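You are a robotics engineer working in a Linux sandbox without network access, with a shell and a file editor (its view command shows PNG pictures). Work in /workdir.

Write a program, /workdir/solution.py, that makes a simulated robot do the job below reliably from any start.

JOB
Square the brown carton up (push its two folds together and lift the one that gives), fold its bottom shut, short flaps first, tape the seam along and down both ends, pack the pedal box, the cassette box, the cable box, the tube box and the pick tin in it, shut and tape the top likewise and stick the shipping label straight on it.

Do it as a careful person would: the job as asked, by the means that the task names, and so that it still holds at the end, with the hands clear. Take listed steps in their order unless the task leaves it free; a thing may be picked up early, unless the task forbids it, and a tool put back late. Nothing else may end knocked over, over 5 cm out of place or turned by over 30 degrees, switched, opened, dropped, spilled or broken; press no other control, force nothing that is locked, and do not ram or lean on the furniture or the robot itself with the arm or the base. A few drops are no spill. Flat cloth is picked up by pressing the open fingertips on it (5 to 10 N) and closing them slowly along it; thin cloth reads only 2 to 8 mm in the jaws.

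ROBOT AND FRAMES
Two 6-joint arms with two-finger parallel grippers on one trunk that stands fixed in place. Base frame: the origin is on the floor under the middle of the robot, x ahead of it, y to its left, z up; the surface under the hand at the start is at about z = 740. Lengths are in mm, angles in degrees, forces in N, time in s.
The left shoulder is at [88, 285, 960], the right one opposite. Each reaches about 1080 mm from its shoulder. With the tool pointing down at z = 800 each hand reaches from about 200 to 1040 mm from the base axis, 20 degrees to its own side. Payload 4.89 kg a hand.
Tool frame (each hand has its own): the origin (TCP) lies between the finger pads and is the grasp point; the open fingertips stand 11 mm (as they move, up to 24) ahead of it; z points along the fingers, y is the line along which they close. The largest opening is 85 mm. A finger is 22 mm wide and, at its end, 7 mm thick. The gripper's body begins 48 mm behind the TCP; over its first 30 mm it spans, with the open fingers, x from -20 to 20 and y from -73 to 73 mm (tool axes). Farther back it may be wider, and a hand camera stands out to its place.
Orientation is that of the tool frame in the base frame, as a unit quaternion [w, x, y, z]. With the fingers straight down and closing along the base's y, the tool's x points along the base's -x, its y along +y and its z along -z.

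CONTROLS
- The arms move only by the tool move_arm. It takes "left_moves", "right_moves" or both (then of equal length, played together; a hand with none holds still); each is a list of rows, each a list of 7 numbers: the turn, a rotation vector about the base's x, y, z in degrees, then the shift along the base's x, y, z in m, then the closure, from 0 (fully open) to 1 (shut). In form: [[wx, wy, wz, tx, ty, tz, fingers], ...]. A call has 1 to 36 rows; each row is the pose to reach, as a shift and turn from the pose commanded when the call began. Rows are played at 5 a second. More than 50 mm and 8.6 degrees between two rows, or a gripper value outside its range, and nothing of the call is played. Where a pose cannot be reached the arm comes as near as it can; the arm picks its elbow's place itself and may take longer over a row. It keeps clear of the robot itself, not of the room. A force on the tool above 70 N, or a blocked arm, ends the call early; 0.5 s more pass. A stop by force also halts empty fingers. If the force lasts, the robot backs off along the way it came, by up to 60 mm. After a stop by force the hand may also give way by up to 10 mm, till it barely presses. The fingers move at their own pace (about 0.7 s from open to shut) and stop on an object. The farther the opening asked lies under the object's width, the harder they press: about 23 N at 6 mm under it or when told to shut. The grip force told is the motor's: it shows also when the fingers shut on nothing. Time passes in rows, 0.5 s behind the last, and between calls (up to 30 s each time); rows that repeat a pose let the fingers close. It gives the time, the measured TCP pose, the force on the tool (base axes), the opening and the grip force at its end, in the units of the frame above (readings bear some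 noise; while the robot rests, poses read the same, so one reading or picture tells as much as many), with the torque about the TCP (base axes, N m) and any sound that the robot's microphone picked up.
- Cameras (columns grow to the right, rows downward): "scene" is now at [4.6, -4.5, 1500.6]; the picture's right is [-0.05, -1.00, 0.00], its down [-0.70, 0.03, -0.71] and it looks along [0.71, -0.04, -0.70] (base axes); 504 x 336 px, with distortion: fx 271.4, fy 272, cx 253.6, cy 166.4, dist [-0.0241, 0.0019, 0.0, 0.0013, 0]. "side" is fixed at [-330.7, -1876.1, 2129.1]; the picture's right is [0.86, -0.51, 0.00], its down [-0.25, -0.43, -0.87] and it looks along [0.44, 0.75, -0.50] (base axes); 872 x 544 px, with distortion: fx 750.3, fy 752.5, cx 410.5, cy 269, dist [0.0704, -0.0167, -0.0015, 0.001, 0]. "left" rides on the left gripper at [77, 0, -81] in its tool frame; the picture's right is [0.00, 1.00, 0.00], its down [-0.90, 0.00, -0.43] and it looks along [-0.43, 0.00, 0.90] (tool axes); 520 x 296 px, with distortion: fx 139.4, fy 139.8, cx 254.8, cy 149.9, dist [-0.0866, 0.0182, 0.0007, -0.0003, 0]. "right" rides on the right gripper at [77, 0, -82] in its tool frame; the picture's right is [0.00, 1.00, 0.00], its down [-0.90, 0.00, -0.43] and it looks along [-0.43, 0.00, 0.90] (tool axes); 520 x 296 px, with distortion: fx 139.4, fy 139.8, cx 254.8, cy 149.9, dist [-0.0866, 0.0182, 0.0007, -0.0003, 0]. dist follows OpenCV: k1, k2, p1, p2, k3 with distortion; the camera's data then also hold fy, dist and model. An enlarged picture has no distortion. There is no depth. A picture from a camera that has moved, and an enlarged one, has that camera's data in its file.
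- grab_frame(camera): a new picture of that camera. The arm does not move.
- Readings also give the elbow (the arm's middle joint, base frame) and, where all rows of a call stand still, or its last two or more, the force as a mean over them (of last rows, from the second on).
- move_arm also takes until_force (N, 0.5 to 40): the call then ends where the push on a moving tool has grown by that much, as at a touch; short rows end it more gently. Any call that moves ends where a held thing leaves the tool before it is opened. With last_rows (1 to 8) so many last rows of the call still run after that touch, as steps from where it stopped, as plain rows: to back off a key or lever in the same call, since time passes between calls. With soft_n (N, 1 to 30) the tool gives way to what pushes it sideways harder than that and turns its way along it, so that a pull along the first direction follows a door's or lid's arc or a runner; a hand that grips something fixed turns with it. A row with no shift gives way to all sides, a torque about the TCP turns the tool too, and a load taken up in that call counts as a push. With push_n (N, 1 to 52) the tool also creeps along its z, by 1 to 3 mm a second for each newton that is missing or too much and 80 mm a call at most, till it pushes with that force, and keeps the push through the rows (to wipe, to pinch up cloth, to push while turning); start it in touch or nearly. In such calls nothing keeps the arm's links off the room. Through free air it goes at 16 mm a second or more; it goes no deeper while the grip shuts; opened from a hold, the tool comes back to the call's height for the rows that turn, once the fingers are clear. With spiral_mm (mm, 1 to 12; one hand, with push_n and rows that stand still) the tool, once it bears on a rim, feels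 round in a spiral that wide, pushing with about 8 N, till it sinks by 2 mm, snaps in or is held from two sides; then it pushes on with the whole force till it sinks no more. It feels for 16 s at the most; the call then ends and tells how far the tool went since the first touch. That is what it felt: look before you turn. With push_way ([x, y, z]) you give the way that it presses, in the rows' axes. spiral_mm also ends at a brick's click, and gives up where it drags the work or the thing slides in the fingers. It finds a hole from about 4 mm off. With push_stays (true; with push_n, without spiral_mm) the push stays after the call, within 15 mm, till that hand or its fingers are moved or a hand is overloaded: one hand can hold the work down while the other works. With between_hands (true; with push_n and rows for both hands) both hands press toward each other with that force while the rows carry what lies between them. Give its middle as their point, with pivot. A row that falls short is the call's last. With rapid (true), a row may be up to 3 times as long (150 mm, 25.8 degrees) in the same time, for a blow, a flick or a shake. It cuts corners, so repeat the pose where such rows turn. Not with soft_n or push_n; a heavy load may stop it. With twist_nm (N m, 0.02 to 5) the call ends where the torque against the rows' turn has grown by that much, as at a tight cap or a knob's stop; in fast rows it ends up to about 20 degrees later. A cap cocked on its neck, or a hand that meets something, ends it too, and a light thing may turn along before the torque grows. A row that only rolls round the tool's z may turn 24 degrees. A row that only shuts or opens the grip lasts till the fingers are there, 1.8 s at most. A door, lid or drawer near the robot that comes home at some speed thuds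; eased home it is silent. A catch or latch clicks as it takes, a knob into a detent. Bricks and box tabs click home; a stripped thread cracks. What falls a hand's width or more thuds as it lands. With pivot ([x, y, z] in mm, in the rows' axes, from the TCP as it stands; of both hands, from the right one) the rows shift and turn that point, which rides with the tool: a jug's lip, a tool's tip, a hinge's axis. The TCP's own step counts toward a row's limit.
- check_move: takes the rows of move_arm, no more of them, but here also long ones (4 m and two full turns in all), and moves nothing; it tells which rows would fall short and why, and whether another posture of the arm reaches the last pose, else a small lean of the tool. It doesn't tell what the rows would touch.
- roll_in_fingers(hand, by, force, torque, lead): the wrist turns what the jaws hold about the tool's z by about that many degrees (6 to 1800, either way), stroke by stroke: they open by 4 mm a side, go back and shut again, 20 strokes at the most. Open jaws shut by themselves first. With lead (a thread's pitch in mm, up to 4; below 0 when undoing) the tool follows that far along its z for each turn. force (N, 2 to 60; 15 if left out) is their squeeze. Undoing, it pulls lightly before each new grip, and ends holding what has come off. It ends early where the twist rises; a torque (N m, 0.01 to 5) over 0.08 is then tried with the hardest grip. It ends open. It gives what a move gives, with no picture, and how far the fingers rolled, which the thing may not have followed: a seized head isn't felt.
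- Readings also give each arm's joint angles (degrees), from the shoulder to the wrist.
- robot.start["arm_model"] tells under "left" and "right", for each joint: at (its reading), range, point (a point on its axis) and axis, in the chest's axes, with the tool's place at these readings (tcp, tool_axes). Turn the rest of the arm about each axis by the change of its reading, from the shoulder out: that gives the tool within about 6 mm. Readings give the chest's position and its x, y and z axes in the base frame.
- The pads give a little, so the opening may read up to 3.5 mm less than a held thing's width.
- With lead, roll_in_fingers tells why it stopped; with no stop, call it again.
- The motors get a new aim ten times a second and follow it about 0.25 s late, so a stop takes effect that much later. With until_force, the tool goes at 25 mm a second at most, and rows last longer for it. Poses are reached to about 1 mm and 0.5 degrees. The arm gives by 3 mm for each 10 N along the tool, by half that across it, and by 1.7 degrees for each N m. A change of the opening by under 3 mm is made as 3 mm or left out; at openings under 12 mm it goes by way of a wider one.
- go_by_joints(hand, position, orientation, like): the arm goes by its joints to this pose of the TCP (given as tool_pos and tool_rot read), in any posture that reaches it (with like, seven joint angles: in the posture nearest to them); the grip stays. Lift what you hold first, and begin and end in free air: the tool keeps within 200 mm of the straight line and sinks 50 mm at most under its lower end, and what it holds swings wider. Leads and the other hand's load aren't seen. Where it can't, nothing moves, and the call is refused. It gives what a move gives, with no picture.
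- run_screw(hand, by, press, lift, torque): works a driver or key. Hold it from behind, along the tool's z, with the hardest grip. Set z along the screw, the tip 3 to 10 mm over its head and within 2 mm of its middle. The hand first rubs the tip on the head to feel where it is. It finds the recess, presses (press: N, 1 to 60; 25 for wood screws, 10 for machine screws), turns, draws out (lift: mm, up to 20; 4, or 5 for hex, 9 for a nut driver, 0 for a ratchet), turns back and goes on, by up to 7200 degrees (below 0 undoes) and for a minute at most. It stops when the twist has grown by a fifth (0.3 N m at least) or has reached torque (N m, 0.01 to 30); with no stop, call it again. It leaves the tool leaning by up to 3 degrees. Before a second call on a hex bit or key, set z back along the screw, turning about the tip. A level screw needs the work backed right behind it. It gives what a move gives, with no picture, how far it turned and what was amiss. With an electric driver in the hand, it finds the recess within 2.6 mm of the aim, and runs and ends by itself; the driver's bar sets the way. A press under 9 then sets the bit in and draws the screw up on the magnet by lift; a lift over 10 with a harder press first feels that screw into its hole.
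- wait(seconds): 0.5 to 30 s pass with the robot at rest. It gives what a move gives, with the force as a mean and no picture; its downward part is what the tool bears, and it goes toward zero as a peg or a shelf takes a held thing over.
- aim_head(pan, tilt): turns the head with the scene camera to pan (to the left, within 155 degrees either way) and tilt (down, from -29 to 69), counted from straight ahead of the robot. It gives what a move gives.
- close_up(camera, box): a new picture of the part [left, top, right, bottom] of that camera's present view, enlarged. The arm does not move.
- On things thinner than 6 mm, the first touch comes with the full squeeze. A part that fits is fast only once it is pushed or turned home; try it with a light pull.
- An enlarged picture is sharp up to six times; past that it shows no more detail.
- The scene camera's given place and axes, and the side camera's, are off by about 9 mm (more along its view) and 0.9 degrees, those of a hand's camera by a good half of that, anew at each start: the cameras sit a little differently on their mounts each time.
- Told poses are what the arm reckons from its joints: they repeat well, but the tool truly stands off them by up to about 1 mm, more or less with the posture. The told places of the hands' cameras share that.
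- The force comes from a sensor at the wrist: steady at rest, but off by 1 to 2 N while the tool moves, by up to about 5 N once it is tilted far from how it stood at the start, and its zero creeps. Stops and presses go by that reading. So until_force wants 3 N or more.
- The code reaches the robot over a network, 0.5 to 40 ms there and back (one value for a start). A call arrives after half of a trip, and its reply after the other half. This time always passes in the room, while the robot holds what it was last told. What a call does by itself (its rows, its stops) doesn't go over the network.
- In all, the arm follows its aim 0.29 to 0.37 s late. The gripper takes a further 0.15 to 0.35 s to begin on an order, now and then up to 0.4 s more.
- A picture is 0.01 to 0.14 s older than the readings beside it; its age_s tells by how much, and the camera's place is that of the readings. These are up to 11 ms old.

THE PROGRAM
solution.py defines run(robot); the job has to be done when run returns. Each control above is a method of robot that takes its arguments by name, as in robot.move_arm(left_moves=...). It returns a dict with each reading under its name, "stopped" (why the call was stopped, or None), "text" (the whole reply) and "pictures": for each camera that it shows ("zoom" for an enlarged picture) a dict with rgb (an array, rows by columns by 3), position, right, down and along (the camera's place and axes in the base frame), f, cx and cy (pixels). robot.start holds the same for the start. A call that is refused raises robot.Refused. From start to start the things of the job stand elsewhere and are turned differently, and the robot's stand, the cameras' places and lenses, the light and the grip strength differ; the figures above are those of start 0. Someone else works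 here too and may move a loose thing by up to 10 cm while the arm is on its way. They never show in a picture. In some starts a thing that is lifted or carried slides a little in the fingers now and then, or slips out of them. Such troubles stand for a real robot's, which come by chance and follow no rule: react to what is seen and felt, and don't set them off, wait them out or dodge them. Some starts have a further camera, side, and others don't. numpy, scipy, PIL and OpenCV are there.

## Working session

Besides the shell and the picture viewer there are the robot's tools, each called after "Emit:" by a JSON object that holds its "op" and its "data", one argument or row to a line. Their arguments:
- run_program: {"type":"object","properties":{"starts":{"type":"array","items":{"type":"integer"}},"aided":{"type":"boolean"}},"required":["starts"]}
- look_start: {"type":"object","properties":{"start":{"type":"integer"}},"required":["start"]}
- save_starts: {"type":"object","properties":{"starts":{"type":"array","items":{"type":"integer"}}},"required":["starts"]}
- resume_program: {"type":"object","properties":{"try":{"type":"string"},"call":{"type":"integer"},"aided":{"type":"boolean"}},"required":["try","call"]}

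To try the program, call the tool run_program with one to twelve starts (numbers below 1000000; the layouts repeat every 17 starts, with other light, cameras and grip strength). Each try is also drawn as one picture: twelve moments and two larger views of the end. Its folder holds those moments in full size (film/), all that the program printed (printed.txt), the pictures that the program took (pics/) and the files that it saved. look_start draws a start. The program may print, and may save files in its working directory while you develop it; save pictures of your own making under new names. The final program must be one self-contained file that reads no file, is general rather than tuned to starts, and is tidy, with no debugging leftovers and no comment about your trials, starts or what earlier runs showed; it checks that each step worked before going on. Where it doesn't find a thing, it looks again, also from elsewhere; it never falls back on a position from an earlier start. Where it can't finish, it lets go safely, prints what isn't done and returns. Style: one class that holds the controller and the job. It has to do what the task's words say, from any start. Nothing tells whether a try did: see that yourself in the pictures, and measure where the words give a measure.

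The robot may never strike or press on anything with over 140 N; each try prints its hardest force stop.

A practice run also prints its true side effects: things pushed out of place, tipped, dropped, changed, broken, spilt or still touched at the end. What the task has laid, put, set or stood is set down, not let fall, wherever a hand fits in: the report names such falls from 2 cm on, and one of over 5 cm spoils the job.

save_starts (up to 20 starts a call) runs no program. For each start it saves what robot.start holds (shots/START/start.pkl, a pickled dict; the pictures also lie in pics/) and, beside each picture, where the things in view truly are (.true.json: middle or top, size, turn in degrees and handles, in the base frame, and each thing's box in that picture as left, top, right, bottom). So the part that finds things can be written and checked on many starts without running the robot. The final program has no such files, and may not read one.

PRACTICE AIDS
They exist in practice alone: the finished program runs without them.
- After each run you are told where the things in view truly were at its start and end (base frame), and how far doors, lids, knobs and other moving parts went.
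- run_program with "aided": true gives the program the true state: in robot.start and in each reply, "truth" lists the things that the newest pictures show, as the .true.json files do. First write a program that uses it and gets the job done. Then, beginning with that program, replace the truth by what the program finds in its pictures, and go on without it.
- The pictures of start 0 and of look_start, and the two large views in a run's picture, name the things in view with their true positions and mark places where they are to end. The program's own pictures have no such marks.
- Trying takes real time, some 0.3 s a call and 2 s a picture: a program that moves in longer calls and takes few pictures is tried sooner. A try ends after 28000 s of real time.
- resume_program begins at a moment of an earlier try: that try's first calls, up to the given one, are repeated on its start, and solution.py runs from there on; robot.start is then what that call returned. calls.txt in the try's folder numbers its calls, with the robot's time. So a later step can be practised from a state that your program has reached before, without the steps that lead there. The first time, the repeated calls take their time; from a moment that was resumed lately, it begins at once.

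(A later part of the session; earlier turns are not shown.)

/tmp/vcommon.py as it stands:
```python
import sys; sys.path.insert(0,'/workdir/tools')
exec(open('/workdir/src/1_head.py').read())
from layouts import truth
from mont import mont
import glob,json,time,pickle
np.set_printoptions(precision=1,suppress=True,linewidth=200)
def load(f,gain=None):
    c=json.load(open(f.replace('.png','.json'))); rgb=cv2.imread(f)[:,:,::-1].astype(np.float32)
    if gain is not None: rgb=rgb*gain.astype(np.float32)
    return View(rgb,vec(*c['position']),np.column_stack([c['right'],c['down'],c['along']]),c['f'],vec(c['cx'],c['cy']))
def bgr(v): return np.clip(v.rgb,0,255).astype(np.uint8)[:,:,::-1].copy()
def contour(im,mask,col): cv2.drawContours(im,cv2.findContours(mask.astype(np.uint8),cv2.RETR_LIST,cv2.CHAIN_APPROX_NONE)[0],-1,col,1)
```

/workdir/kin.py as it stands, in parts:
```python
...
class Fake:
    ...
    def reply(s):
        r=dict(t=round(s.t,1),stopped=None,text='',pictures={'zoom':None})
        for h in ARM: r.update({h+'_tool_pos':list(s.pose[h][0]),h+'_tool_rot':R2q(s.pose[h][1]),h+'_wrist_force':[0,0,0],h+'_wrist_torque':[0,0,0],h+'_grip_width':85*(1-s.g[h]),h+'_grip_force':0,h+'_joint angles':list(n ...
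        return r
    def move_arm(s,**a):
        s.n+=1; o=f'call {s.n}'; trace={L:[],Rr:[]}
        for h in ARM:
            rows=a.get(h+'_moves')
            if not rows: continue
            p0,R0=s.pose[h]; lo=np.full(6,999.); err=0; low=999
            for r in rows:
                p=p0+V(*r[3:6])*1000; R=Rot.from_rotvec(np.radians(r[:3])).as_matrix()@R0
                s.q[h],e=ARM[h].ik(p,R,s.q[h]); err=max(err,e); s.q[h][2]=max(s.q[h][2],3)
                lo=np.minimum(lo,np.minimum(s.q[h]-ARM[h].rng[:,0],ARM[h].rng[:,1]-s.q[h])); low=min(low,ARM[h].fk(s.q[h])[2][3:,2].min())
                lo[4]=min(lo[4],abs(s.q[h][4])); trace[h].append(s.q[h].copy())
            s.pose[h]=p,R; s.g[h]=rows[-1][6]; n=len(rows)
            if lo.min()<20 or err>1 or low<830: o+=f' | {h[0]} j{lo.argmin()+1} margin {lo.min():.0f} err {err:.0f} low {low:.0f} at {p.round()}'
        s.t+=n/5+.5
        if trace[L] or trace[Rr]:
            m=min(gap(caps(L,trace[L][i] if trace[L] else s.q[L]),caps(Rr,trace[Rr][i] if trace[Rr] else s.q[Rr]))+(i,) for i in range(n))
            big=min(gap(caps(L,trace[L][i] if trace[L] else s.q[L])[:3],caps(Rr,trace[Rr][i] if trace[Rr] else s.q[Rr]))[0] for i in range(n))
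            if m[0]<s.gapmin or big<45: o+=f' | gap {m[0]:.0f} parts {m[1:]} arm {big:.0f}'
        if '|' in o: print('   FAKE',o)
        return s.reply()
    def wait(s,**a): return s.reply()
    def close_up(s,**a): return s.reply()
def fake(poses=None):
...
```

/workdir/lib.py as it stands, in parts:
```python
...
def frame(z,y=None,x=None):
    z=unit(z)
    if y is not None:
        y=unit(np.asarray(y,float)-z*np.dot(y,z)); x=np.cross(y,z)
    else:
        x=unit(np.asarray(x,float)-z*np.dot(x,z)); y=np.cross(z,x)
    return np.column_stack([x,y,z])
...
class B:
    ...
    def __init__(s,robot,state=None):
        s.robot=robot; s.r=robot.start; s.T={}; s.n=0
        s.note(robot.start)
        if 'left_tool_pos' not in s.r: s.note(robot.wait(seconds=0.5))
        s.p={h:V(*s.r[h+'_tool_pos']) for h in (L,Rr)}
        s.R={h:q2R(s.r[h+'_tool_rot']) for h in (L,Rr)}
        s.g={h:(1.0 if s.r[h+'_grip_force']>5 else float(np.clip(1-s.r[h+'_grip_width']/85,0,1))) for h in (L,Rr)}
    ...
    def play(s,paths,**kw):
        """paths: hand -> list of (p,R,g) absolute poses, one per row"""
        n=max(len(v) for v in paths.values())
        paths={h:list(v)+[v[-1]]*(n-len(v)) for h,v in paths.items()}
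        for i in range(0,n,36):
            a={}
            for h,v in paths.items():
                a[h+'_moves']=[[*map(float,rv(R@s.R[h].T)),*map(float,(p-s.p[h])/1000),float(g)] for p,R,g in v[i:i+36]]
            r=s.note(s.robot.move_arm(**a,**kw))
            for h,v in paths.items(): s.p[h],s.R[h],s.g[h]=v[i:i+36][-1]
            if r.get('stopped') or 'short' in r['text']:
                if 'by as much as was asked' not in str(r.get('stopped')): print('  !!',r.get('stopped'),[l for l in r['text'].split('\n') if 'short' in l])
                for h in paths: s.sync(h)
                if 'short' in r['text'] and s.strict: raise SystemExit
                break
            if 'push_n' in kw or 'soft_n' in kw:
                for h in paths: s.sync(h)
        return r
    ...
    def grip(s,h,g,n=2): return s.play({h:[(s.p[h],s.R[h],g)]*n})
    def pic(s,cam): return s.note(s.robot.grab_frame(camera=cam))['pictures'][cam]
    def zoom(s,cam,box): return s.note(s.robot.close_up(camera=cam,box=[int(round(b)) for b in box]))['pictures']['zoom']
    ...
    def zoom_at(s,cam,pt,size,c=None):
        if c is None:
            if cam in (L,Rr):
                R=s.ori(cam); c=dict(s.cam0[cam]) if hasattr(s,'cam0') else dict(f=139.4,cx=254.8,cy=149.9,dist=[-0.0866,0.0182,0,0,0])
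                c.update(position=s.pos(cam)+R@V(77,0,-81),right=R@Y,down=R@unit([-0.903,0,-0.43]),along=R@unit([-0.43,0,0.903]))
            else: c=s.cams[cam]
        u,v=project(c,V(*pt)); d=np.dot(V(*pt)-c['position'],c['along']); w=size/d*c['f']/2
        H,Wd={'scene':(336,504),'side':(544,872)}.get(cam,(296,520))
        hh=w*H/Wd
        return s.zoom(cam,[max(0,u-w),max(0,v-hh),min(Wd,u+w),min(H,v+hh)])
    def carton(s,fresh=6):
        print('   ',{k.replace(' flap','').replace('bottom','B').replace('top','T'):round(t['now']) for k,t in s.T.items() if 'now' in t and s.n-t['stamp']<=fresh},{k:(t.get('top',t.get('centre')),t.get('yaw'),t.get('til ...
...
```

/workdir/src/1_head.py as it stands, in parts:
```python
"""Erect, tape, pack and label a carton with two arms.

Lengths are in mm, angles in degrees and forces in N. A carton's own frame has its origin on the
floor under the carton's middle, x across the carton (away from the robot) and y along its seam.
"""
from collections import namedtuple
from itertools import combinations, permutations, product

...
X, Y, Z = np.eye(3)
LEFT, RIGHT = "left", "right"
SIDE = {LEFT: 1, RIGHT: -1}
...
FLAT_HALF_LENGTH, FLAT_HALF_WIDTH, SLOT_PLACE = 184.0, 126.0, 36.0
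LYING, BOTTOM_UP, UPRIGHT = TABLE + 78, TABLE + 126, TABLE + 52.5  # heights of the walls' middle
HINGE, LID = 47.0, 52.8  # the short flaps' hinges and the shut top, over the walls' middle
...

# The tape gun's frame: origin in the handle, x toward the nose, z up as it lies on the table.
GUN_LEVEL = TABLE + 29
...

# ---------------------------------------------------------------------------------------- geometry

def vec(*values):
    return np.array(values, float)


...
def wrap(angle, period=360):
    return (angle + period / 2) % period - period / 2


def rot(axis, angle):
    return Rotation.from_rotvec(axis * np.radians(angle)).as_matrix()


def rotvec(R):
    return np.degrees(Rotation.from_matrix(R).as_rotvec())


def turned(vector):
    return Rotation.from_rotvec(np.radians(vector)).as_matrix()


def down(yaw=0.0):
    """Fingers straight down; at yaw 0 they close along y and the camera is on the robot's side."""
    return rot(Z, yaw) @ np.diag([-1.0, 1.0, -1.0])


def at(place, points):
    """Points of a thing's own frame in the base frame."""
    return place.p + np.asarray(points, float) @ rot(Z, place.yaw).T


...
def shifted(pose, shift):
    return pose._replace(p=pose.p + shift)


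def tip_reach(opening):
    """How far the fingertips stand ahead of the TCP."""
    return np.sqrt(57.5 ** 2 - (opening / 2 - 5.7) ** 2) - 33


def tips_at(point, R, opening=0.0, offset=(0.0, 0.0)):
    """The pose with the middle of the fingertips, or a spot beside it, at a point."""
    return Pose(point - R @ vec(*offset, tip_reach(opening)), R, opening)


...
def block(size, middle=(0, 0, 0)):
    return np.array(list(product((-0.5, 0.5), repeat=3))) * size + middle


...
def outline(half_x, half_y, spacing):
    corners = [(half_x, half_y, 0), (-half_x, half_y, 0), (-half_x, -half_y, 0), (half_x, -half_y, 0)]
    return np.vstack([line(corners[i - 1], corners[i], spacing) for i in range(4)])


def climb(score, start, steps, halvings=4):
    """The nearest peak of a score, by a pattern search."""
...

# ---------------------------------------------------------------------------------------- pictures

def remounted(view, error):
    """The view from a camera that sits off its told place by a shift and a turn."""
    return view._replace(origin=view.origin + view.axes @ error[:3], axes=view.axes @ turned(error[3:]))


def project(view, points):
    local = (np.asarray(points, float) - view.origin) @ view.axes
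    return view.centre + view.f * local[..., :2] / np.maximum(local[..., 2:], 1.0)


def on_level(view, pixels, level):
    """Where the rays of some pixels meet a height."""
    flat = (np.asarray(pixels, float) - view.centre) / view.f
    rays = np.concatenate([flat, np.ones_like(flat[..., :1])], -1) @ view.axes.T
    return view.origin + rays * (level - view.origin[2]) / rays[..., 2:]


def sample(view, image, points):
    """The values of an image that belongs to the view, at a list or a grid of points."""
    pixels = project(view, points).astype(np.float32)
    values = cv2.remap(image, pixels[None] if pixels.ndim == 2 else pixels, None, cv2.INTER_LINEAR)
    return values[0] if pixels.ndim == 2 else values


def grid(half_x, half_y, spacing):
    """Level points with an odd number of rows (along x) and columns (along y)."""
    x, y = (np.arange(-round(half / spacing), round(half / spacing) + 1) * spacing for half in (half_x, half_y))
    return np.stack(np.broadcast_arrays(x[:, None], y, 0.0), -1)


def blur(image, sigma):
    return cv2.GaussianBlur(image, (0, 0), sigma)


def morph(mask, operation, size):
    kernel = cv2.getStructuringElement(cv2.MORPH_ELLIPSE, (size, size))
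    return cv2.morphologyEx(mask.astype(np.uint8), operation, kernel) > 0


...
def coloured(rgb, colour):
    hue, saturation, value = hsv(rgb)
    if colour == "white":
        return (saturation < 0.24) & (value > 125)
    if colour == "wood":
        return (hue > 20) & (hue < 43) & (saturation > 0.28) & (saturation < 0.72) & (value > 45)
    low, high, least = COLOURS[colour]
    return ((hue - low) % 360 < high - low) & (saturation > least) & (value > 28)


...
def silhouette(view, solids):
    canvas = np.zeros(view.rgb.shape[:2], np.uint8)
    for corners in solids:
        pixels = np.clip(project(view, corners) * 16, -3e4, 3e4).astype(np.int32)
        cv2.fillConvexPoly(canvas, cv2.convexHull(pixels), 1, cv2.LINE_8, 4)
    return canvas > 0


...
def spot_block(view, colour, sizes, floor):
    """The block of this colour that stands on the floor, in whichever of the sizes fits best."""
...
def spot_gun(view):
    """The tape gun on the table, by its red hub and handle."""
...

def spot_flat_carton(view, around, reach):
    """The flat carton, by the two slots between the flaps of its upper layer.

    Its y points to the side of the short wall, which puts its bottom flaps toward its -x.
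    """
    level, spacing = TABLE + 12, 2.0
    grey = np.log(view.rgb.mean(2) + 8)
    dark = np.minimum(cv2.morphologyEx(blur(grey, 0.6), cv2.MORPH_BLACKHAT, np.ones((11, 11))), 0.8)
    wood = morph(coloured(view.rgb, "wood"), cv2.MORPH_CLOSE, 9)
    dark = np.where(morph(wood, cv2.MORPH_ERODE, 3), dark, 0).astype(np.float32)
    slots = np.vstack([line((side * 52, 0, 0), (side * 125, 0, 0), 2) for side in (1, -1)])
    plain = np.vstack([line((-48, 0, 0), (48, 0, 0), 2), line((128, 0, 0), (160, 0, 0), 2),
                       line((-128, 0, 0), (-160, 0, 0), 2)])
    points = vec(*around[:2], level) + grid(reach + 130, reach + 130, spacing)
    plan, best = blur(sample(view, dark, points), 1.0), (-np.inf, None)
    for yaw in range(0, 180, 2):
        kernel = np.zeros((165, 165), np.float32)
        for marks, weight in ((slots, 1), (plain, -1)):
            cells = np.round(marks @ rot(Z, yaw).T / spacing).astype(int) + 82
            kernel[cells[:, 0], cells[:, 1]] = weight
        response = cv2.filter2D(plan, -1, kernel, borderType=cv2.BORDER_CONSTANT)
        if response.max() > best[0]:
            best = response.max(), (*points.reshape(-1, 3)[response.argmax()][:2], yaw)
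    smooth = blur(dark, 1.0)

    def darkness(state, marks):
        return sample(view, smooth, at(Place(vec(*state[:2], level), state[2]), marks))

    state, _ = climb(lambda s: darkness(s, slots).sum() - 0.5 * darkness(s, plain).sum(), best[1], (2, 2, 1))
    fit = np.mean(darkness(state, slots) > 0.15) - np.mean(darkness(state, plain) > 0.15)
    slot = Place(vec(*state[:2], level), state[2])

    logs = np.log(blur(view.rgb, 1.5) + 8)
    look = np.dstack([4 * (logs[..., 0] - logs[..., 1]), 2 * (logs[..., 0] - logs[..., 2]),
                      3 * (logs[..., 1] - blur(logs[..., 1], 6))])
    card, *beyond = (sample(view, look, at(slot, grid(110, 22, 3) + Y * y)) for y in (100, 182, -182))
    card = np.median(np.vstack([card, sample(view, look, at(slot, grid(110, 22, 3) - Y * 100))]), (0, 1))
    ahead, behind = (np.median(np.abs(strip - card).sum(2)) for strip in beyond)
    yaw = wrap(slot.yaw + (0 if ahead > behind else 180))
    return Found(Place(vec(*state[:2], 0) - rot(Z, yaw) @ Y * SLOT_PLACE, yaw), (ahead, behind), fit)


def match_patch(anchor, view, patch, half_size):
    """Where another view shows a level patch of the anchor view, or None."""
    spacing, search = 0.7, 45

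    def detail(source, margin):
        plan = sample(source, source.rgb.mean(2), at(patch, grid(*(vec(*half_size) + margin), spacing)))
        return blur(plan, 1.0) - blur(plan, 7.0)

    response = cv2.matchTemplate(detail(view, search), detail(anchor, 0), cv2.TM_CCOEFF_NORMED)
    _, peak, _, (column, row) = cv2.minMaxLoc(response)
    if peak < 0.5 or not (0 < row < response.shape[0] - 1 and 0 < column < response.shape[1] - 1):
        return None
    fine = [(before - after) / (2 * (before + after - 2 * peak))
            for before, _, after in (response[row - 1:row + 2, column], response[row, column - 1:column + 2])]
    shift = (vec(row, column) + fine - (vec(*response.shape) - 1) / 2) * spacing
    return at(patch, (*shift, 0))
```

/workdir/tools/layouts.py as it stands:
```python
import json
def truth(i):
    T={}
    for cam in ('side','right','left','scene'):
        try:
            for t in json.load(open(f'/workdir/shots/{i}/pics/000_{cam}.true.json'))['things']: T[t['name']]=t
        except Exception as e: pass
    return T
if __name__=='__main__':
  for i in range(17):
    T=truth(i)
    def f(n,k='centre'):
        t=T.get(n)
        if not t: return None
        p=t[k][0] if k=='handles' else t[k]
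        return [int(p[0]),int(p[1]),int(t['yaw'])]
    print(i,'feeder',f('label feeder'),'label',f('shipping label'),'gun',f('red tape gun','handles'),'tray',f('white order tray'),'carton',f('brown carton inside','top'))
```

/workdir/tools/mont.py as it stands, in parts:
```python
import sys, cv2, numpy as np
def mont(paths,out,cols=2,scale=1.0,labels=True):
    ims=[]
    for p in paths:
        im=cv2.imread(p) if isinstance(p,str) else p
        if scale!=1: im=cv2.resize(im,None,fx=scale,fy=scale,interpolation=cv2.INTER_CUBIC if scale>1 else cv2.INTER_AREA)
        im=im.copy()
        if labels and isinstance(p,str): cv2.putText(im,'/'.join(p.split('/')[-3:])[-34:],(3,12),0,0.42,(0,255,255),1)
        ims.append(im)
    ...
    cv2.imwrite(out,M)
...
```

```bash
cd /workdir && python3 - <<'E'
s=open('src/1_head.py').read()
a=s.index('"""Erect'); b=s.index('from collections')
s=s[:a]+'''"""Erect, tape, pack and label a carton with two arms.

Lengths are in mm, angles in degrees and forces in N. Heights count from the table top. The carton's
own frame has its origin on the table under its middle, x across the carton (away from the robot)
and y along its seam.
"""
'''+s[b:]
a=s.index('LEFT, RIGHT = '); b=s.index('# ------------------------------------------------------------------------'+'-'*16+' geometry')
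s=s[:a]+'''LEFT, RIGHT, SCENE = "left", "right", "scene"
SIDE = {LEFT: 1, RIGHT: -1}
SHOULDER = {LEFT: np.array([60.0, 420.0, 0.0]), RIGHT: np.array([60.0, -420.0, 0.0])}
OPEN, SHUT = 85.0, 0.0
TRAVEL = 300.0  # the height at which the hands pass over everything

TRAY_FLOOR, LABEL_LEVEL, LABEL_SIZE = 4.0, 75.0, (160.0, 70.0, 0.0)

HALF_LENGTH, HALF_WIDTH, CARD, FLAP = 114.0, 78.0, 4.0, 75.0
FLAT_HALF_LENGTH, FLAT_HALF_WIDTH, SLOT_PLACE = 184.0, 126.0, 36.0
LYING, BOTTOM_UP, UPRIGHT = 78.0, 126.0, 52.5  # heights of the walls' middle
HINGE, LID = 47.0, 53.0  # the short flaps' hinges and the shut top, over the walls' middle
WORK_YAW = 50.0  # the carton's heading at which both arms reach all of its faces

# The tape gun's frame: origin in the handle, x toward the nose, z up as it lies on the table.
GUN_LEVEL = 29.0
GUN_HUB, GUN_ROLLER = np.array([128.0, 29.0, 30.0]), np.array([233.0, -33.0, 0.0])

# Ranges of hue, each with its least saturation, once the wood is balanced to WOOD.
WOOD = np.array([182.0, 145.0, 103.0])
COLOURS = {"purple": [(245, 310, 0.2)], "teal": [(150, 205, 0.2)], "red": [(335, 369, 0.28)],
           "orange": [(9, 21, 0.5), (21, 31, 0.68)], "yellow": [(38, 44, 0.55), (44, 66, 0.3)]}

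# along: the item's middle along the carton; lean: the hand's lean that keeps it off the end wall;
# on: the height that the item is set down on; depth: how far the fingers reach down its sides.
Item = namedtuple("Item", "name colour size along lean on depth")
ITEMS = [Item("pedal box", "purple", (110, 55, 40), 63, 15, 8, 28),
         Item("cassette box", "teal", (112, 36, 72), -84, -18, 8, 25),
         Item("cable box", "orange", (90, 50, 30), 66, 15, 48, 18),
         Item("tube box", "red", (85, 36, 36), -13, 0, 4, 14),
         Item("pick tin", "yellow", (57, 40, 22), -13, 0, 40, 16)]

Pose = namedtuple("Pose", "p R opening", defaults=(None, None, None))  # None: stays as it is
Place = namedtuple("Place", "p yaw")
Found = namedtuple("Found", "place size fit")
View = namedtuple("View", "rgb origin axes f centre")


'''+s[b:]
s=s.replace('''        return (hue > 20) & (hue < 43) & (saturation > 0.28) & (saturation < 0.72) & (value > 45)
    low, high, least = COLOURS[colour]
    return ((hue - low) % 360 < high - low) & (saturation > least) & (value > 28)''','''        return (hue > 18) & (hue < 43) & (saturation > 0.26) & (saturation < 0.68) & (value > 45)
    return (value > 28) & np.any([((hue - low) % 360 < high - low) & (saturation > least)
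                                  for low, high, least in COLOURS[colour]], 0)''')
s=s.replace("(saturation < 0.24) & (value > 125)","(saturation < 0.26) & (value > 100)").replace("TABLE + 12","12.0")
open('src/1_head.py','w').write(s)
E
cat > src/2_robot.py <<'E'


class CartonPacker:
    """The controller of both arms, and the job."""

    def __init__(self, robot):
        self.robot, self.state = robot, robot.start
        self.table = 740.0
        self.aim = {hand: self.pose(hand) for hand in SIDE}
        self.heard = ""
        self.lenses, self.gains = {}, {}
        self.mounts = {camera: np.zeros(6) for camera in (SCENE, LEFT, RIGHT)}
        self.places = {}

    # -------------------------------------------------------------------------------------- motion

    def call(self, control, **arguments):
        reply = getattr(self.robot, control)(**arguments)
        if "left_tool_pos" in reply:
            self.state = reply
        self.heard += " ".join(row for row in reply["text"].splitlines() if "heard" in row)
        return reply

    def pose(self, hand):
        w, x, y, z = self.state[hand + "_tool_rot"]
        return Pose(vec(*self.state[hand + "_tool_pos"]) - Z * self.table,
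                    Rotation.from_quat([x, y, z, w]).as_matrix(), self.state[hand + "_grip_width"])

    def force(self, hand):
        return vec(*self.state[hand + "_wrist_force"])

    def settle(self, *hands):
        """Count the next moves from where the hands are."""
        for hand in hands:
            self.aim[hand] = self.pose(hand)._replace(opening=self.aim[hand].opening)

    def rows(self, hand, poses):
        p, R, _ = self.aim[hand]
        return [[*rotvec(pose.R @ R.T).tolist(), *((pose.p - p) / 1000).tolist(),
                 float(np.clip(1 - pose.opening / OPEN, 0, 1))] for pose in poses]

    def move(self, left=(), right=(), frame=None, step=45.0, turn=8.0, **stops):
        """Take the hands through their way points, pair by pair. False if a touch ended the move."""
        ways = {hand: [placed(frame, pose) for pose in way]
                for hand, way in ((LEFT, left), (RIGHT, right)) if way}
        paths = {hand: [self.aim[hand]] for hand in ways}
        for index in range(max(map(len, ways.values()))):
            legs = {hand: (paths[hand][-1], completed(way[min(index, len(way) - 1)], paths[hand][-1]))
                    for hand, way in ways.items()}
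            count = int(np.ceil(max(max(distance(*leg) / step, angle_between(*leg) / turn, 1)
                                    for leg in legs.values()) - 1e-6))
            for hand, leg in legs.items():
                paths[hand] += [between(*leg, (row + 1) / count) for row in range(count)]
        for first in range(1, len(paths[next(iter(ways))]), 36):
            part = {hand: path[first:first + 36] for hand, path in paths.items()}
            rows = {hand + "_moves": self.rows(hand, poses) for hand, poses in part.items()}
            stopped = self.call("move_arm", **rows, **stops)["stopped"]
            self.aim.update({hand: poses[-1] for hand, poses in part.items()})
            short = [hand for hand in ways if distance(self.pose(hand), self.aim[hand]) > 15
                     or angle_between(self.pose(hand), self.aim[hand]) > 6]
            if stopped or short:
                self.settle(*ways)
                if stopped and stops:
                    return False
                raise RuntimeError(stopped or f"the {short[0]} arm does not reach")
        return True

    def go(self, hand, *way, **options):
        return self.move(**{hand: way}, **options)

    def off(self, hand, shift):
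        """The hand's present aim, shifted."""
        return shifted(self.aim[hand], shift)

    def grip(self, opening, *hands):
        self.move(**{hand: [Pose(opening=opening)] * 4 for hand in hands})

    def bear(self, hand, direction, force, unloaded, stiffness, travel):
        """Shift the hand along a direction until it pushes with about that force; gives the shift."""
        shift = 0.0
        for _ in range(6):
            missing = force - (unloaded - self.force(hand)) @ direction
            change = np.clip(shift + missing / stiffness, -travel, travel) - shift
            if abs(missing) < 0.25 * force or abs(change) < 0.3:
                break
            self.go(hand, self.off(hand, direction * change), Pose())
            shift += change
        return shift

    def park(self, *hands):
        """Up, and out of the scene camera's way."""
        self.move(**{hand: [Pose(vec(*self.aim[hand].p[:2], max(self.aim[hand].p[2], TRAVEL - 40))),
                            Pose(vec(600, 560 * SIDE[hand], TRAVEL + 30), down()), Pose()] for hand in hands})
        self.settle(*hands)

    # ------------------------------------------------------------------------------------- looking

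    def view_of(self, picture):
        return View(picture["rgb"].astype(np.float32), vec(*picture["position"]) - Z * self.table,
                    np.column_stack([picture[axis] for axis in ("right", "down", "along")]),
                    picture["f"], vec(picture["cx"], picture["cy"]))

    def look(self, camera, point, span):
        """A close-up about so wide around a point, in balanced colours."""
        if camera != SCENE or camera not in self.lenses:
            self.lenses[camera] = self.view_of(self.call("grab_frame", camera=camera)["pictures"][camera])
        whole = remounted(self.lenses[camera], self.mounts[camera])
        size = vec(*whole.rgb.shape[1::-1])
        half = size / 2 * min(1.0, whole.f * span / max(1.0, (point - whole.origin) @ whole.axes[:, 2]) / size[0])
        middle = np.clip(project(whole, point), half, size - half)
        box = [round(edge) for edge in (*(middle - half), *(middle + half))]
        view = self.view_of(self.call("close_up", camera=camera, box=box)["pictures"]["zoom"])
        wood = view.rgb[coloured(view.rgb, "wood")]
        if camera not in self.gains and len(wood) > 5000:
            self.gains[camera] = (WOOD / np.median(wood, 0)).astype(np.float32)
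        return remounted(view._replace(rgb=view.rgb * self.gains.get(camera, 1)), self.mounts[camera])

    def find(self, name, spot, span, least_fit, hand, areas=()):
        """Look where a thing was last, then all round it and in other areas, then from above."""
        last = [self.places[name].p] if name in self.places else []
        looks = [(SCENE, point, span) for point in last]
        looks += [(camera, point, 680) for camera in (SCENE, hand) for point in (*last, *areas) if camera]
        for camera, point, width in looks:
            if camera != SCENE:
                self.park(hand)
                self.go(hand, Pose(reachable(hand, point) + Z * (TRAVEL - point[2]), down(), OPEN), Pose())
            found = spot(self.look(camera, point, width), point)
            if found and width > span and found.fit > 0.7 * least_fit:
                found = spot(self.look(camera, found.place.p, span), found.place.p)
            if found and found.fit > least_fit:
                self.places[name] = found.place
                return found
        raise RuntimeError(f"the {name} is nowhere to be seen")

    def find_item(self, item):
        return self.find(item.name, lambda view, _: spot_block(view, item.colour, [item.size], TRAY_FLOOR),
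                         300, 0.75, LEFT, AREAS)

    def find_label(self):
        return self.find("label", lambda view, _: spot_block(view, "white", [LABEL_SIZE], LABEL_LEVEL),
                         320, 0.8, RIGHT, AREAS[::-1]).place

    def find_gun(self):
        return self.find("tape gun", lambda view, _: spot_gun(view), 520, 0.7, RIGHT, AREAS[::-1]).place

    def find_flat_carton(self):
        return self.find("carton", lambda view, point: spot_flat_carton(view, point, 220),
                         560, 0.5, RIGHT, np.roll(AREAS, -1, 0)).place

    def feel_table(self):
        """Measure the table's height by a light touch beside the flat carton."""
        view = self.look(SCENE, AREAS[1], 1100)
        points = AREAS[1] + grid(100, 200, 10).reshape(-1, 3)
        room = room_on_table(view, self.find_flat_carton())(points)
        spot = points[room.argmax()]
        self.go(LEFT, tips_at(spot + Z * 200, down()), tips_at(spot + Z * 70, down()))
        unloaded = self.force(LEFT)
        if self.go(LEFT, tips_at(spot - Z * 40, down()), step=10, until_force=4):
            raise RuntimeError("the table was not felt")
        self.bear(LEFT, -Z, 5, unloaded, 3.0, 5)
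        self.table += self.pose(LEFT).p[2] - tip_reach(SHUT)
        self.aim = {hand: shifted(aim, -Z * (self.pose(LEFT).p[2] - tip_reach(SHUT))) for hand, aim in self.aim.items()}
        self.lenses.clear()

    def landmarks(self):
        """Printed level patches for each hand's camera, as the scene camera sees them."""
        tops = [self.find_item(item) for item in ITEMS]
        label = self.find_label()
        return {LEFT: [(Place(top.place.p + Z * top.size[2] / 2, top.place.yaw), vec(*top.size[:2]) / 2 - 3)
                       for top in tops],
                RIGHT: [(Place(at(label, (x, 0, 0)), label.yaw), vec(30, 40)) for x in (-35, 35)]}

    def calibrate(self):
        """Find how the cameras sit on their mounts, by comparing their views of the same print."""
        for _ in range(3):
            self.mounts = {camera: np.zeros(6) for camera in self.mounts}
            marks = self.landmarks()
            middles = {hand: np.mean([patch.p for patch, _ in marks[hand]], 0) for hand in SIDE}
            spans = {LEFT: 400, RIGHT: 300}
            anchors = {hand: self.look(SCENE, middles[hand], spans[hand]) for hand in SIDE}
            views = {hand: [] for hand in SIDE}
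            for yaw, height, aside in ((-90, 220, 60), (0, 170, 0), (90, 120, -30)):
                self.move(**{hand: [Pose(reachable(hand, middle - down(yaw) @ vec(50, aside, 0)) + Z * height,
                                         down(yaw), OPEN), Pose()] for hand, middle in middles.items()})
                for hand in SIDE:
                    views[hand].append(self.look(hand, middles[hand], spans[hand] * (height + 100) / 280))
            self.park(LEFT, RIGHT)
            again = self.landmarks()
            if all(distance(old[0], new[0]) < 6 for hand in SIDE for old, new in zip(marks[hand], again[hand])):
                mounts = mount_errors(marks, anchors, views)
                if mounts:
                    self.mounts = mounts
                    return
        raise RuntimeError("the cameras do not agree")
E
python3 - <<'E'
s=open('/workdir/src/1_head.py').read()
s=s.replace('''def tip_reach(''','''def placed(frame, pose):
    """A pose given in a thing's own frame, in the base frame."""
    if frame is None:
        return pose
    return Pose(None if pose.p is None else at(frame, pose.p),
                None if pose.R is None else rot(Z, frame.yaw) @ pose.R, pose.opening)


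def completed(pose, before):
    return Pose(*(old if new is None else new for new, old in zip(pose, before)))


def distance(a, b):
    return np.linalg.norm(a.p - b.p)


def angle_between(a, b):
    return np.linalg.norm(rotvec(b.R @ a.R.T))


def between(a, b, share):
    return Pose(a.p + (b.p - a.p) * share, turned(rotvec(b.R @ a.R.T) * share) @ a.R,
                a.opening + (b.opening - a.opening) * share)


def reachable(hand, point):
    """The point, drawn toward the shoulder as far as a raised hand needs it."""
    away = (point - SHOULDER[hand]) * vec(1, 1, 0)
    return point - away * max(0.0, 1 - 780 / np.linalg.norm(away))


def tip_reach(''')
s=s.replace('''TRAY_FLOOR, LABEL_LEVEL''','''AREAS = np.array([[730.0, 400.0, 0.0], [730.0, 0.0, 0.0], [730.0, -400.0, 0.0]])  # the table, in three looks

TRAY_FLOOR, LABEL_LEVEL''',1).replace('everything\n\nAREAS','everything\nAREAS')
s+='''

def mount_errors(marks, anchors, views):
    """The cameras' shifts and turns that bring their views of the marks together, or None."""
    errors = {camera: np.zeros(6) for camera in (SCENE, LEFT, RIGHT)}

    def misfits(values):
        trial = dict(zip(errors, values.reshape(3, 6)))
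        gaps = [on_level(remounted(anchors[hand], trial[SCENE]), anchor_pixel, level)
                - on_level(remounted(view, trial[hand]), pixel, level)
                for hand, anchor_pixel, view, pixel, level in matches]
        return np.concatenate([gap[:2] for gap in gaps] + [values * np.tile([0.08] * 3 + [0.8] * 3, 3)])

    for _ in range(2):
        matches = []
        for hand in SIDE:
            anchor = remounted(anchors[hand], errors[SCENE])
            for (patch, half_size), view in product(marks[hand], views[hand]):
                pixel, level = project(anchors[hand], patch.p), patch.p[2]
                mounted = remounted(view, errors[hand])
                point = match_patch(anchor, mounted, patch._replace(p=on_level(anchor, pixel, level)), half_size)
                if point is not None:
                    matches.append((hand, pixel, view, project(mounted, point), level))
        solution = least_squares(misfits, np.concatenate(list(errors.values())), loss="soft_l1")
        errors = dict(zip(errors, solution.x.reshape(3, 6)))
    close = np.linalg.norm(solution.fun[:-18].reshape(-1, 2), axis=1) < 2
    agreeing = [match[0] for match, good in zip(matches, close) if good]
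    return errors if min(agreeing.count(hand) for hand in SIDE) >= 3 else None


def room_on_table(view, carton):
    """A function that gives how far points are from anything but bare table and the flat carton."""
    spacing, corner = 5.0, AREAS[1] - vec(400, 500, 0)
    points = AREAS[1] + grid(400, 500, spacing)
    bare = sample(view, morph(coloured(view.rgb, "wood"), cv2.MORPH_OPEN, 3).astype(np.float32), points) > 0.5
    own = np.abs((points - carton.p) @ rot(Z, carton.yaw))
    bare &= (own[..., 0] > FLAT_HALF_WIDTH) | (own[..., 1] > FLAT_HALF_LENGTH)
    room = cv2.distanceTransform(bare.astype(np.uint8), cv2.DIST_L2, 5) * spacing

    def room_at(spots):
        cells = np.clip(np.round((spots - corner)[..., :2] / spacing).astype(int), 0, np.array(room.shape) - 1)
        return room[cells[..., 0], cells[..., 1]]

    return room_at
'''
open('/workdir/src/1_head.py','w').write(s)
E
cat > tools/build.sh <<'E'
#!/bin/bash
cd /workdir && cat src/*.py > packer.py && python3 -c "import packer"
E
chmod +x tools/build.sh
cat > dev.py <<'E'
import time, pickle, traceback
from packer import *
np.set_printoptions(precision=1, suppress=True, linewidth=220)
class Dev(CartonPacker):
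    def __init__(s, robot):
        s.T={}; s.n=0; s.t0=time.time(); s.note(robot.start); super().__init__(robot)
    def note(s,r):
        for t in r.get('truth') or []: s.T[t['name'].replace('brown carton ','')]=dict(t,stamp=s.n)
    def call(s,control,**a):
        s.n+=1; r=super().call(control,**a); s.note(r)
        if r.get('stopped') and 'by as much as was asked' not in r['stopped']: print(f'[{s.n}] STOP',r['stopped'][:150])
        if control=='move_arm' and 'short' in r['text']: print(f'[{s.n}] SHORT',[l[:200] for l in r['text'].split('\n') if 'short' in l])
        return r
    def log(s,*a): print(f"[{s.n}] t={s.state['t']:.0f}",*a)
    def true(s,k,key='centre'): return vec(*s.T[k][key])-Z*s.table
    def true_flat(s):
        t=s.T['inside']; return Place(vec(*t['top'][:2],0)+rot(Z,t['yaw']+90)@vec(45,-75,0),t['yaw']+90)
    def true_gun(s):
        t=s.T['red tape gun']; return Place(vec(*t['handles'][0])-Z*s.table,t['yaw'])
def err(a,b,period=360): return f"({(a.p-b.p)[0]:.1f},{(a.p-b.p)[1]:.1f},{wrap(a.yaw-b.yaw,period):.1f})"
E
cat > solution.py <<'E'
import sys; sys.path.insert(0,'/workdir')
from dev import *
def run(robot):
    s=Dev(robot); D={}
    try:
        s.park(LEFT,RIGHT); s.call('aim_head',pan=0,tilt=46)
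        s.feel_table(); s.log('table',round(s.table,2),s.force(LEFT)); s.park(LEFT); s.table=740.; s.settle(LEFT,RIGHT)
        s.calibrate(); s.log('mounts',np.concatenate(list(s.mounts.values())))
        o=''
        for it in ITEMS: f=s.find_item(it); o+=f' {it.name[:4]} {err(f.place,Place(s.true(it.name),s.T[it.name]["yaw"]),180)}{f.fit:.2f}'
        print(o)
        D=dict(label=s.find_label(),gun=s.find_gun(),flat=s.find_flat_carton(),view=s.look(SCENE,AREAS[1],1100),T=s.T,places=s.places)
        s.log('label',err(D['label'],Place(s.true('shipping label'),s.T['shipping label']['yaw']+90),180),'gun',err(D['gun'],s.true_gun()),'flat',err(D['flat'],s.true_flat()),round(D['flat'].yaw))
        D['check']=[s.robot.check_move(right_moves=[[0,0,90,0,0,0,0],[0,0,170,0,0,0,0],[0,0,k,0,0,0,0]]) for k in (100,250)]
    except Exception: print(traceback.format_exc()[-600:])
    pickle.dump(D,open('data.pkl','wb'))
E
tools/build.sh && echo ok
```

```text
ok
```

Emit:
{"op": "run_program", "data": {
  "starts": [0],
  "aided": true
}}

```text
start 0: the program ran to its end; ended at 82 s after 145 calls; force stops 0; side effects: none; picture: runs/048_start0/film.png
truly, at the start (base frame, mm): pedal box middle [830.0, 388.0, 764.0], turned -84.0 degrees; brown carton inside top [718.0, 59.0, 818.0], turned -93.0 degrees; cassette box middle [740.0, 383.0, 780.0], turned -89.0 degrees; cable box middle [645.0, 387.0, 759.0], turned -83.0 degrees; tube box middle [807.0, 275.0, 762.0], turned 1.0 degrees; pick tin middle [667.0, 273.0, 755.0], turned 7.0 degrees; shipping label middle [735.0, -451.0, 815.0], turned -74.0 degrees; brown carton right bottom flap middle [670.0, -124.0, 744.0], turned to -0.0 degrees (shut 90.0, open 0.0); brown carton back bottom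 flap middle [667.0, -89.0, 751.0], turned to 0.0 degrees (shut 90.0, open 0.0); red tape gun middle [756.0, -267.0, 769.0], turned -5.0 degrees; brown carton back wall middle [756.0, -93.0, 751.0], turned to 178.0 degrees (shut 90.0, open 0.0); white order tray middle [738.0, 343.0, 746.0], turned -87.0 degrees; brown carton back top flap middle [845.0, -97.0, 751.0], turned to 0.0 degrees (shut 90.0, open 0.0); brown carton front bottom flap middle [674.0, 61.0, 742.0], turned to 0.0 degrees (shut 90.0, open 0.0); label feeder middle [738.0, -451.0, 777.0], turned -74.0 degrees; brown carton left bottom flap middle [680.0, 96.0, 748.0], turned to 0.0 degrees (shut 90.0, open 0.0)
truly, at the end (base frame, mm): pedal box middle [830.0, 388.0, 764.0], turned -84.0 degrees; brown carton inside top [719.0, 60.0, 818.0], turned -93.0 degrees; cassette box middle [740.0, 383.0, 780.0], turned -89.0 degrees; cable box middle [645.0, 387.0, 759.0], turned -83.0 degrees; tube box middle [807.0, 275.0, 762.0], turned 1.0 degrees; pick tin middle [667.0, 273.0, 755.0], turned 7.0 degrees; shipping label middle [735.0, -451.0, 815.0], turned -74.0 degrees; brown carton back wall middle [756.0, -92.0, 751.0], turned to 178.0 degrees (shut 90.0, open 0.0); brown carton back bottom flap middle [667.0, -87.0, 751.0], turned to 0.5 degrees (shut 90.0, open 0.0); brown carton front bottom flap middle [675.0, 62.0, 742.0], turned to 0.0 degrees (shut 90.0, open 0.0); brown carton left wall middle [766.0, 93.0, 748.0], turned to 2.0 degrees (shut 90.0, open 0.0); brown carton left bottom flap middle [681.0, 97.0, 748.0], turned to 0.0 degrees (shut 90.0, open 0.0); brown carton right bottom flap middle [669.0, -123.0, 744.0], turned to -0.0 degrees (shut 90.0, open 0.0); brown carton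 back top flap middle [845.0, -97.0, 751.0], turned to 0.0 degrees (shut 90.0, open 0.0); brown carton front top flap middle [853.0, 53.0, 742.0], turned to 0.0 degrees (shut 90.0, open 0.0); brown carton left top flap middle [851.0, 88.0, 748.0], turned to 0.0 degrees (shut 90.0, open 0.0)
truly, parts that move: brown carton right bottom flap turns from 90 (shut) to 0 (open) degrees: -0 at the start, -0 to -0 on the way, -0 at the end; brown carton back bottom flap turns from 90 (shut) to 0 (open) degrees: 0 at the start, 0 to 0.5 on the way, 0.5 at the end; brown carton back wall turns from 90 (shut) to 0 (open) degrees: 178 at the start, 178 to 178 on the way, 178 at the end; brown carton back top flap turns from 90 (shut) to 0 (open) degrees: 0 at the start, 0 to 0 on the way, 0 at the end; brown carton front bottom flap turns from 90 (shut) to 0 (open) degrees: 0 at the start, 0 to 0 on the way, 0 at the end; brown carton left bottom flap turns from 90 (shut) to 0 (open) degrees: 0 at the start, 0 to 0 on the way, 0 at the end; brown carton right wall turns from 90 (shut) to 0 (open) degrees: 2 at the start, 2 to 2 on the way, 2 at the end; brown carton left wall turns from 90 (shut) to 0 (open) degrees: 2 at the start, 2 to 2 on the way, 2 at the end
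[13] t=17 table 740.88 [-0.1  0.1  0.6]
[119] t=71 mounts [ 10.7 -12.4  18.   -1.1   0.5  -0.6  -5.2  -6.5   5.8  -1.5   0.3   0.9  -5.6   2.1  -0.2  -0.3   0.6  -0.6]
 peda (-6.7,-2.5,0.5)0.96 cass (-1.4,-2.5,-0.8)0.97 cabl (1.2,-0.8,1.0)0.93 tube (-2.9,-0.4,3.8)0.82 pick (1.2,1.3,4.5)0.87
[143] t=81 label (-0.4,1.1,1.2) gun (-4.8,0.1,0.3) flat (-0.2,2.5,0.8) -2
```

```bash
cd /workdir && head -14 runs/048_start0/calls.txt | tr '\n' ';'; cat > /tmp/v4.py <<'E'
import sys; sys.path[:0]=['/workdir','/workdir/tools']
from dev import *
from mont import mont
import glob,json
D=pickle.load(open('/workdir/runs/048_start0/data.pkl','rb'))
for c in D['check']: print({k:(v if k=='text' or len(str(v))<200 else '...') for k,v in c.items() if 'left' not in k})
mount=vec(10.7,-12.4,18,-1.1,.5,-.6)
def load(f):
    c=json.load(open(f.replace('.png','.json'))); rgb=cv2.imread(f)[:,:,::-1].astype(np.float32)
    return remounted(View(rgb,vec(*c['position'])-Z*740,np.column_stack([c['right'],c['down'],c['along']]),c['f'],vec(c['cx'],c['cy'])),mount)
def bgr(v): return np.clip(v.rgb,0,255).astype(np.uint8)[:,:,::-1].copy()
def contour(im,mask,col): cv2.drawContours(im,cv2.findContours(mask.astype(np.uint8),cv2.RETR_LIST,cv2.CHAIN_APPROX_NONE)[0],-1,col,1)
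F=sorted(glob.glob('/workdir/runs/048_start0/pics/*zoom.png')); print(len(F),[f[-12:-9] for f in F[-26:]])
ims=[]
for f in (F[-22],F[-13]):
    v=load(f); im=bgr(v)
    for it in ITEMS:
        t=D['T'][it.name]; contour(im,silhouette(v,[at(Place(vec(*t['centre'])-Z*740,t['yaw']),block(t['size']))]),(255,255,255))
        contour(im,silhouette(v,[at(D['places'][it.name],block(it.size))]),(0,255,0))
    ims.append(im)
v=D['view']; im=bgr(v); contour(im,coloured(v.rgb,'wood'),(255,0,0)); ims.append(im)
mont(ims,'/workdir/tmp/m.png',3,1)
E
rm -f tmp/m.png; python3 /tmp/v4.py
```

```text
1 2.9 s move_arm;2 3.9 s aim_head;3 4.0 s grab_frame;4 4.0 s close_up;5 4.0 s close_up;6 4.4 s close_up;7 4.9 s close_up;8 5.3 s close_up;9 10.6 s move_arm;10 14.1 s move_arm;11 15.2 s move_arm;12 16.2 s move_arm;13 17.3 s move_arm;14 22.7 s move_arm;{'stopped': None, 'text': 'every row is in reach', 'every row is in reach': '', 'truth': '...', 'pictures': {}}
{'stopped': None, 'text': 'right hand would fall short: row 3 (row 3: joint 6 at its end (1 is at the shoulder); short by 1.0 mm and 54.0 degrees; another posture of the arm reaches the last pose)', 'right hand would fall short': 'row 3 (row 3: joint 6 at its end (1 is at the shoulder); short by 1.0 mm and 54.0 degrees; another posture of the arm reaches the last pose)', 'truth': '...', 'pictures': {}}
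95 ['124', '125', '126', '127', '128', '129', '130', '131', '132', '133', '134', '135', '136', '137', '138', '139', '140', '141', '142', '143', '144', '145', '146', '151', '153', '154']
```

View /workdir/tmp/m.png

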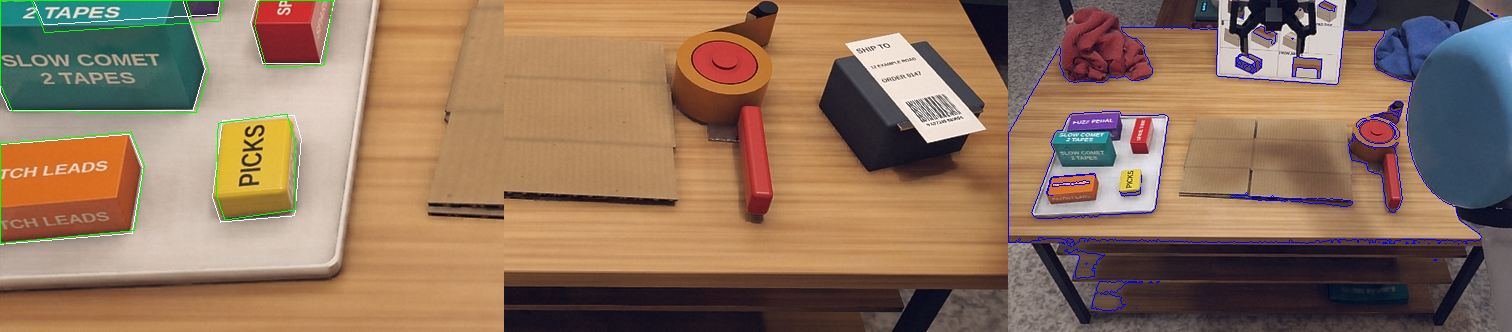

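```bash
cd /workdir && python3 - <<'E'
s=open('src/1_head.py').read()
a=s.index('def spot_flat_carton'); b=s.index('def match_patch')
s=s[:a]+'''def spot_flat_carton(view, around, reach):
    """The flat carton, by its outline: card is paler in colour than the wood around it.

    Its y points to the side of the two slots in its upper layer, and its bottom flaps to its -x.
    """
    level, spacing = 11.0, 4.0
    red, green, blue = np.moveaxis(np.log(blur(view.rgb, 1.0) + 4), -1, 0)
    pallor = 2 * (green - red) + blue - green
    brown = morph(coloured(view.rgb, "wood"), cv2.MORPH_OPEN, 5)
    lowest, highest = np.percentile(pallor[brown], (10, 95))
    pallor = np.where(brown, np.clip(pallor, lowest, highest), lowest).astype(np.float32) - lowest
    rim = outline(FLAT_HALF_WIDTH, FLAT_HALF_LENGTH, spacing)
    outward = np.sign(rim) * (np.abs(rim) >= (FLAT_HALF_WIDTH, FLAT_HALF_LENGTH, 1))

    points = vec(*around[:2], level) + grid(reach + 240, reach + 240, spacing)
    plan, best = blur(sample(view, pallor, points), 1.2), (-np.inf, None)
    for yaw in range(0, 180, 3):
        kernel = np.zeros((125, 125), np.float32)
        for weight in (1, -1):
            cells = np.round((rim - outward * 9 * weight) @ rot(Z, yaw).T / spacing).astype(int) + 62
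            np.add.at(kernel, (cells[:, 0], cells[:, 1]), weight)
        response = cv2.filter2D(plan, -1, kernel, borderType=cv2.BORDER_CONSTANT)[60:-60, 60:-60]
        if response.max() > best[0]:
            best = response.max(), (*points[60:-60, 60:-60].reshape(-1, 3)[response.argmax()][:2], yaw)

    def contrast(state, width):
        place = Place(vec(*state[:2], level), state[2])
        return np.mean([sample(view, pallor, at(place, rim - outward * gap))
                        - sample(view, pallor, at(place, rim + outward * gap)) for gap in range(1, width, 2)], 0)

    state, _ = climb(lambda trial: contrast(trial, 6).sum(), best[1], (3, 3, 1.5))
    steps = contrast(state, 12) > 0.03
    fit = min(steps[(outward @ side) > 0].mean() for side in (X, Y, -X, -Y))

    grey = np.log(view.rgb.mean(2) + 8)
    dark = cv2.morphologyEx(blur(grey, 0.6), cv2.MORPH_BLACKHAT, np.ones((9, 9)))
    slots = np.vstack([grid(30, 8, 1) + vec(x, SLOT_PLACE, 0) for x in (-88, 88)])
    depths = [sample(view, dark, at(Place(vec(*state[:2], level), state[2] + flip), slots)).max(1).mean()
              for flip in (0, 180)]
    place = Place(vec(*state[:2], 0), wrap(state[2] + 180 * np.argmax(depths)))
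    return Found(place, depths, fit if max(depths) > 1.5 * min(depths) else 0.0)


'''+s[b:]
open('src/1_head.py','w').write(s)
E
cat > /tmp/v5.py <<'E'
exec(open('/tmp/vcommon.py').read())
def ld(f):
    v=load(f); w=np.median(v.rgb[coloured(v.rgb,'wood')],0); return v._replace(rgb=v.rgb*(WOOD/w).astype(np.float32),origin=v.origin-Z*740)
F=[(f'runs/047_start{n}/pics/005_zoom.png',n) for n in (18,21,25,31)]+[(f'runs/048_start0/pics/{k}_zoom.png',0) for k in ('004','005','006','007')]+[(f'shots/{n}/pics/000_scene.png',n) for n in range(17)]
for f,n in F:
    v=ld(f); t0=time.time()
    if 'scene' in f: v=v._replace(rgb=cv2.resize(v.rgb,None,fx=2,fy=2),f=v.f*2,centre=v.centre*2+.5)
    r=spot_flat_carton(v,vec(730,0,0),220); t=truth(n%17)['brown carton inside']; R=rot(Z,t['yaw']+90); c=vec(*t['top'][:2],0)+R@vec(45,-75,0)
    print(f[:26],(r.place.p-c)[:2],f'{wrap(r.place.yaw-t["yaw"]-90):.1f} yaw {t["yaw"]+90:.0f} fit {r.fit:.2f}',np.array(r.size)*100,f'{time.time()-t0:.1f}')
E
python3 /tmp/v5.py
```

```text
runs/047_start18/pics/005_ [-3.4  7.6] 0.7 yaw 42 fit 1.00 [152.3   2.8] 0.2
runs/047_start21/pics/005_ [57.6 -9.1] -179.7 yaw 71 fit 0.00 [3.1 3.3] 0.2
runs/047_start25/pics/005_ [-13.3  -5.7] -0.4 yaw 99 fit 0.98 [187.1   3.2] 0.2
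runs/047_start31/pics/005_ [18.3 38.8] 1.1 yaw 171 fit 0.06 [77.  3.] 0.2
runs/048_start0/pics/004_z [ 8.  19.9] -0.2 yaw -3 fit 0.93 [ 2.5 43.1] 0.2
runs/048_start0/pics/005_z [ 9.7 21.9] -0.8 yaw -3 fit 0.98 [ 3.1 52.8] 0.2
runs/048_start0/pics/006_z [ 9.7 22.6] -0.8 yaw -3 fit 0.98 [ 2.8 53.6] 0.2
runs/048_start0/pics/007_z [ -38.8 -161.2] -89.0 yaw -3 fit 0.02 [3.8 8.3] 0.2
shots/0/pics/000_scene.png [-33.5 142.1] 96.8 yaw -3 fit 0.33 [4.3 2.6] 0.2
shots/1/pics/000_scene.png [-2.8 -6.9] -0.3 yaw 42 fit 0.45 [36.6  1.2] 0.2
shots/2/pics/000_scene.png [11.9 14.7] 0.1 yaw 18 fit 0.52 [27.3  1.7] 0.2
shots/3/pics/000_scene.png [-49.3  85.8] -88.2 yaw -2 fit 0.00 [2.3 2.7] 0.2
shots/4/pics/000_scene.png [-142.4  121.5] 110.1 yaw 71 fit 0.14 [1.6 3.9] 0.2
shots/5/pics/000_scene.png [-29.7 167. ] -91.6 yaw 10 fit 0.28 [2.1 3.9] 0.2
shots/6/pics/000_scene.png [3.3 7. ] -0.6 yaw 19 fit 0.87 [42.9  1.2] 0.2
shots/7/pics/000_scene.png [-15.2  17.3] 0.1 yaw 1 fit 0.78 [16.9  0.5] 0.2
shots/8/pics/000_scene.png [-36.1  47.1] -26.9 yaw 99 fit 0.00 [3.5 3.2] 0.2
shots/9/pics/000_scene.png [-62.5  84.6] -173.9 yaw -7 fit 0.06 [1.6 5.4] 0.2
shots/10/pics/000_scene.pn [-23.1  80.7] 69.0 yaw 20 fit 0.04 [6.5 1.2] 0.2
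shots/11/pics/000_scene.pn [-8.9 13.3] -0.5 yaw 28 fit 0.97 [48.5  1. ] 0.2
shots/12/pics/000_scene.pn [-25.6  99.4] 67.6 yaw 22 fit 0.19 [8.3 4.3] 0.2
shots/13/pics/000_scene.pn [ 21.  -12.8] 0.7 yaw 0 fit 0.97 [17.5 11.1] 0.2
shots/14/pics/000_scene.pn [10.5 15.4] 0.4 yaw 171 fit 0.97 [12.4  1.1] 0.2
shots/15/pics/000_scene.pn [14.  10.8] -1.1 yaw 12 fit 0.86 [21.5  1.4] 0.2
shots/16/pics/000_scene.pn [-2.8 23.3] 0.6 yaw 36 fit 0.99 [38.9  0.9] 0.2
```

```bash
cd /workdir && cat > /tmp/v6.py <<'E'
exec(open('/tmp/vcommon.py').read())
def ld(f):
    v=load(f); w=np.median(v.rgb[coloured(v.rgb,'wood')],0); return v._replace(rgb=v.rgb*(WOOD/w).astype(np.float32),origin=v.origin-Z*740)
ims=[]
for f in ['runs/047_start21/pics/005_zoom.png','runs/047_start31/pics/005_zoom.png','runs/048_start0/pics/005_zoom.png']:
    v=ld(f); red, green, blue = np.moveaxis(np.log(blur(v.rgb, 1.0) + 4), -1, 0)
    for m in ((green-red),(blue-green)*.6):
        ims.append(cv2.cvtColor(np.clip(128+(m-np.median(m))*900,0,255).astype(np.uint8),cv2.COLOR_GRAY2BGR))
    g=blur(green,.6)-blur(green,3); ims.append(cv2.cvtColor(np.clip(128+g*2500,0,255).astype(np.uint8),cv2.COLOR_GRAY2BGR))
mont(ims,'/workdir/tmp/m.png',3,.7)
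E
rm -f tmp/m.png; python3 /tmp/v6.py
```

```text
(no output)
```

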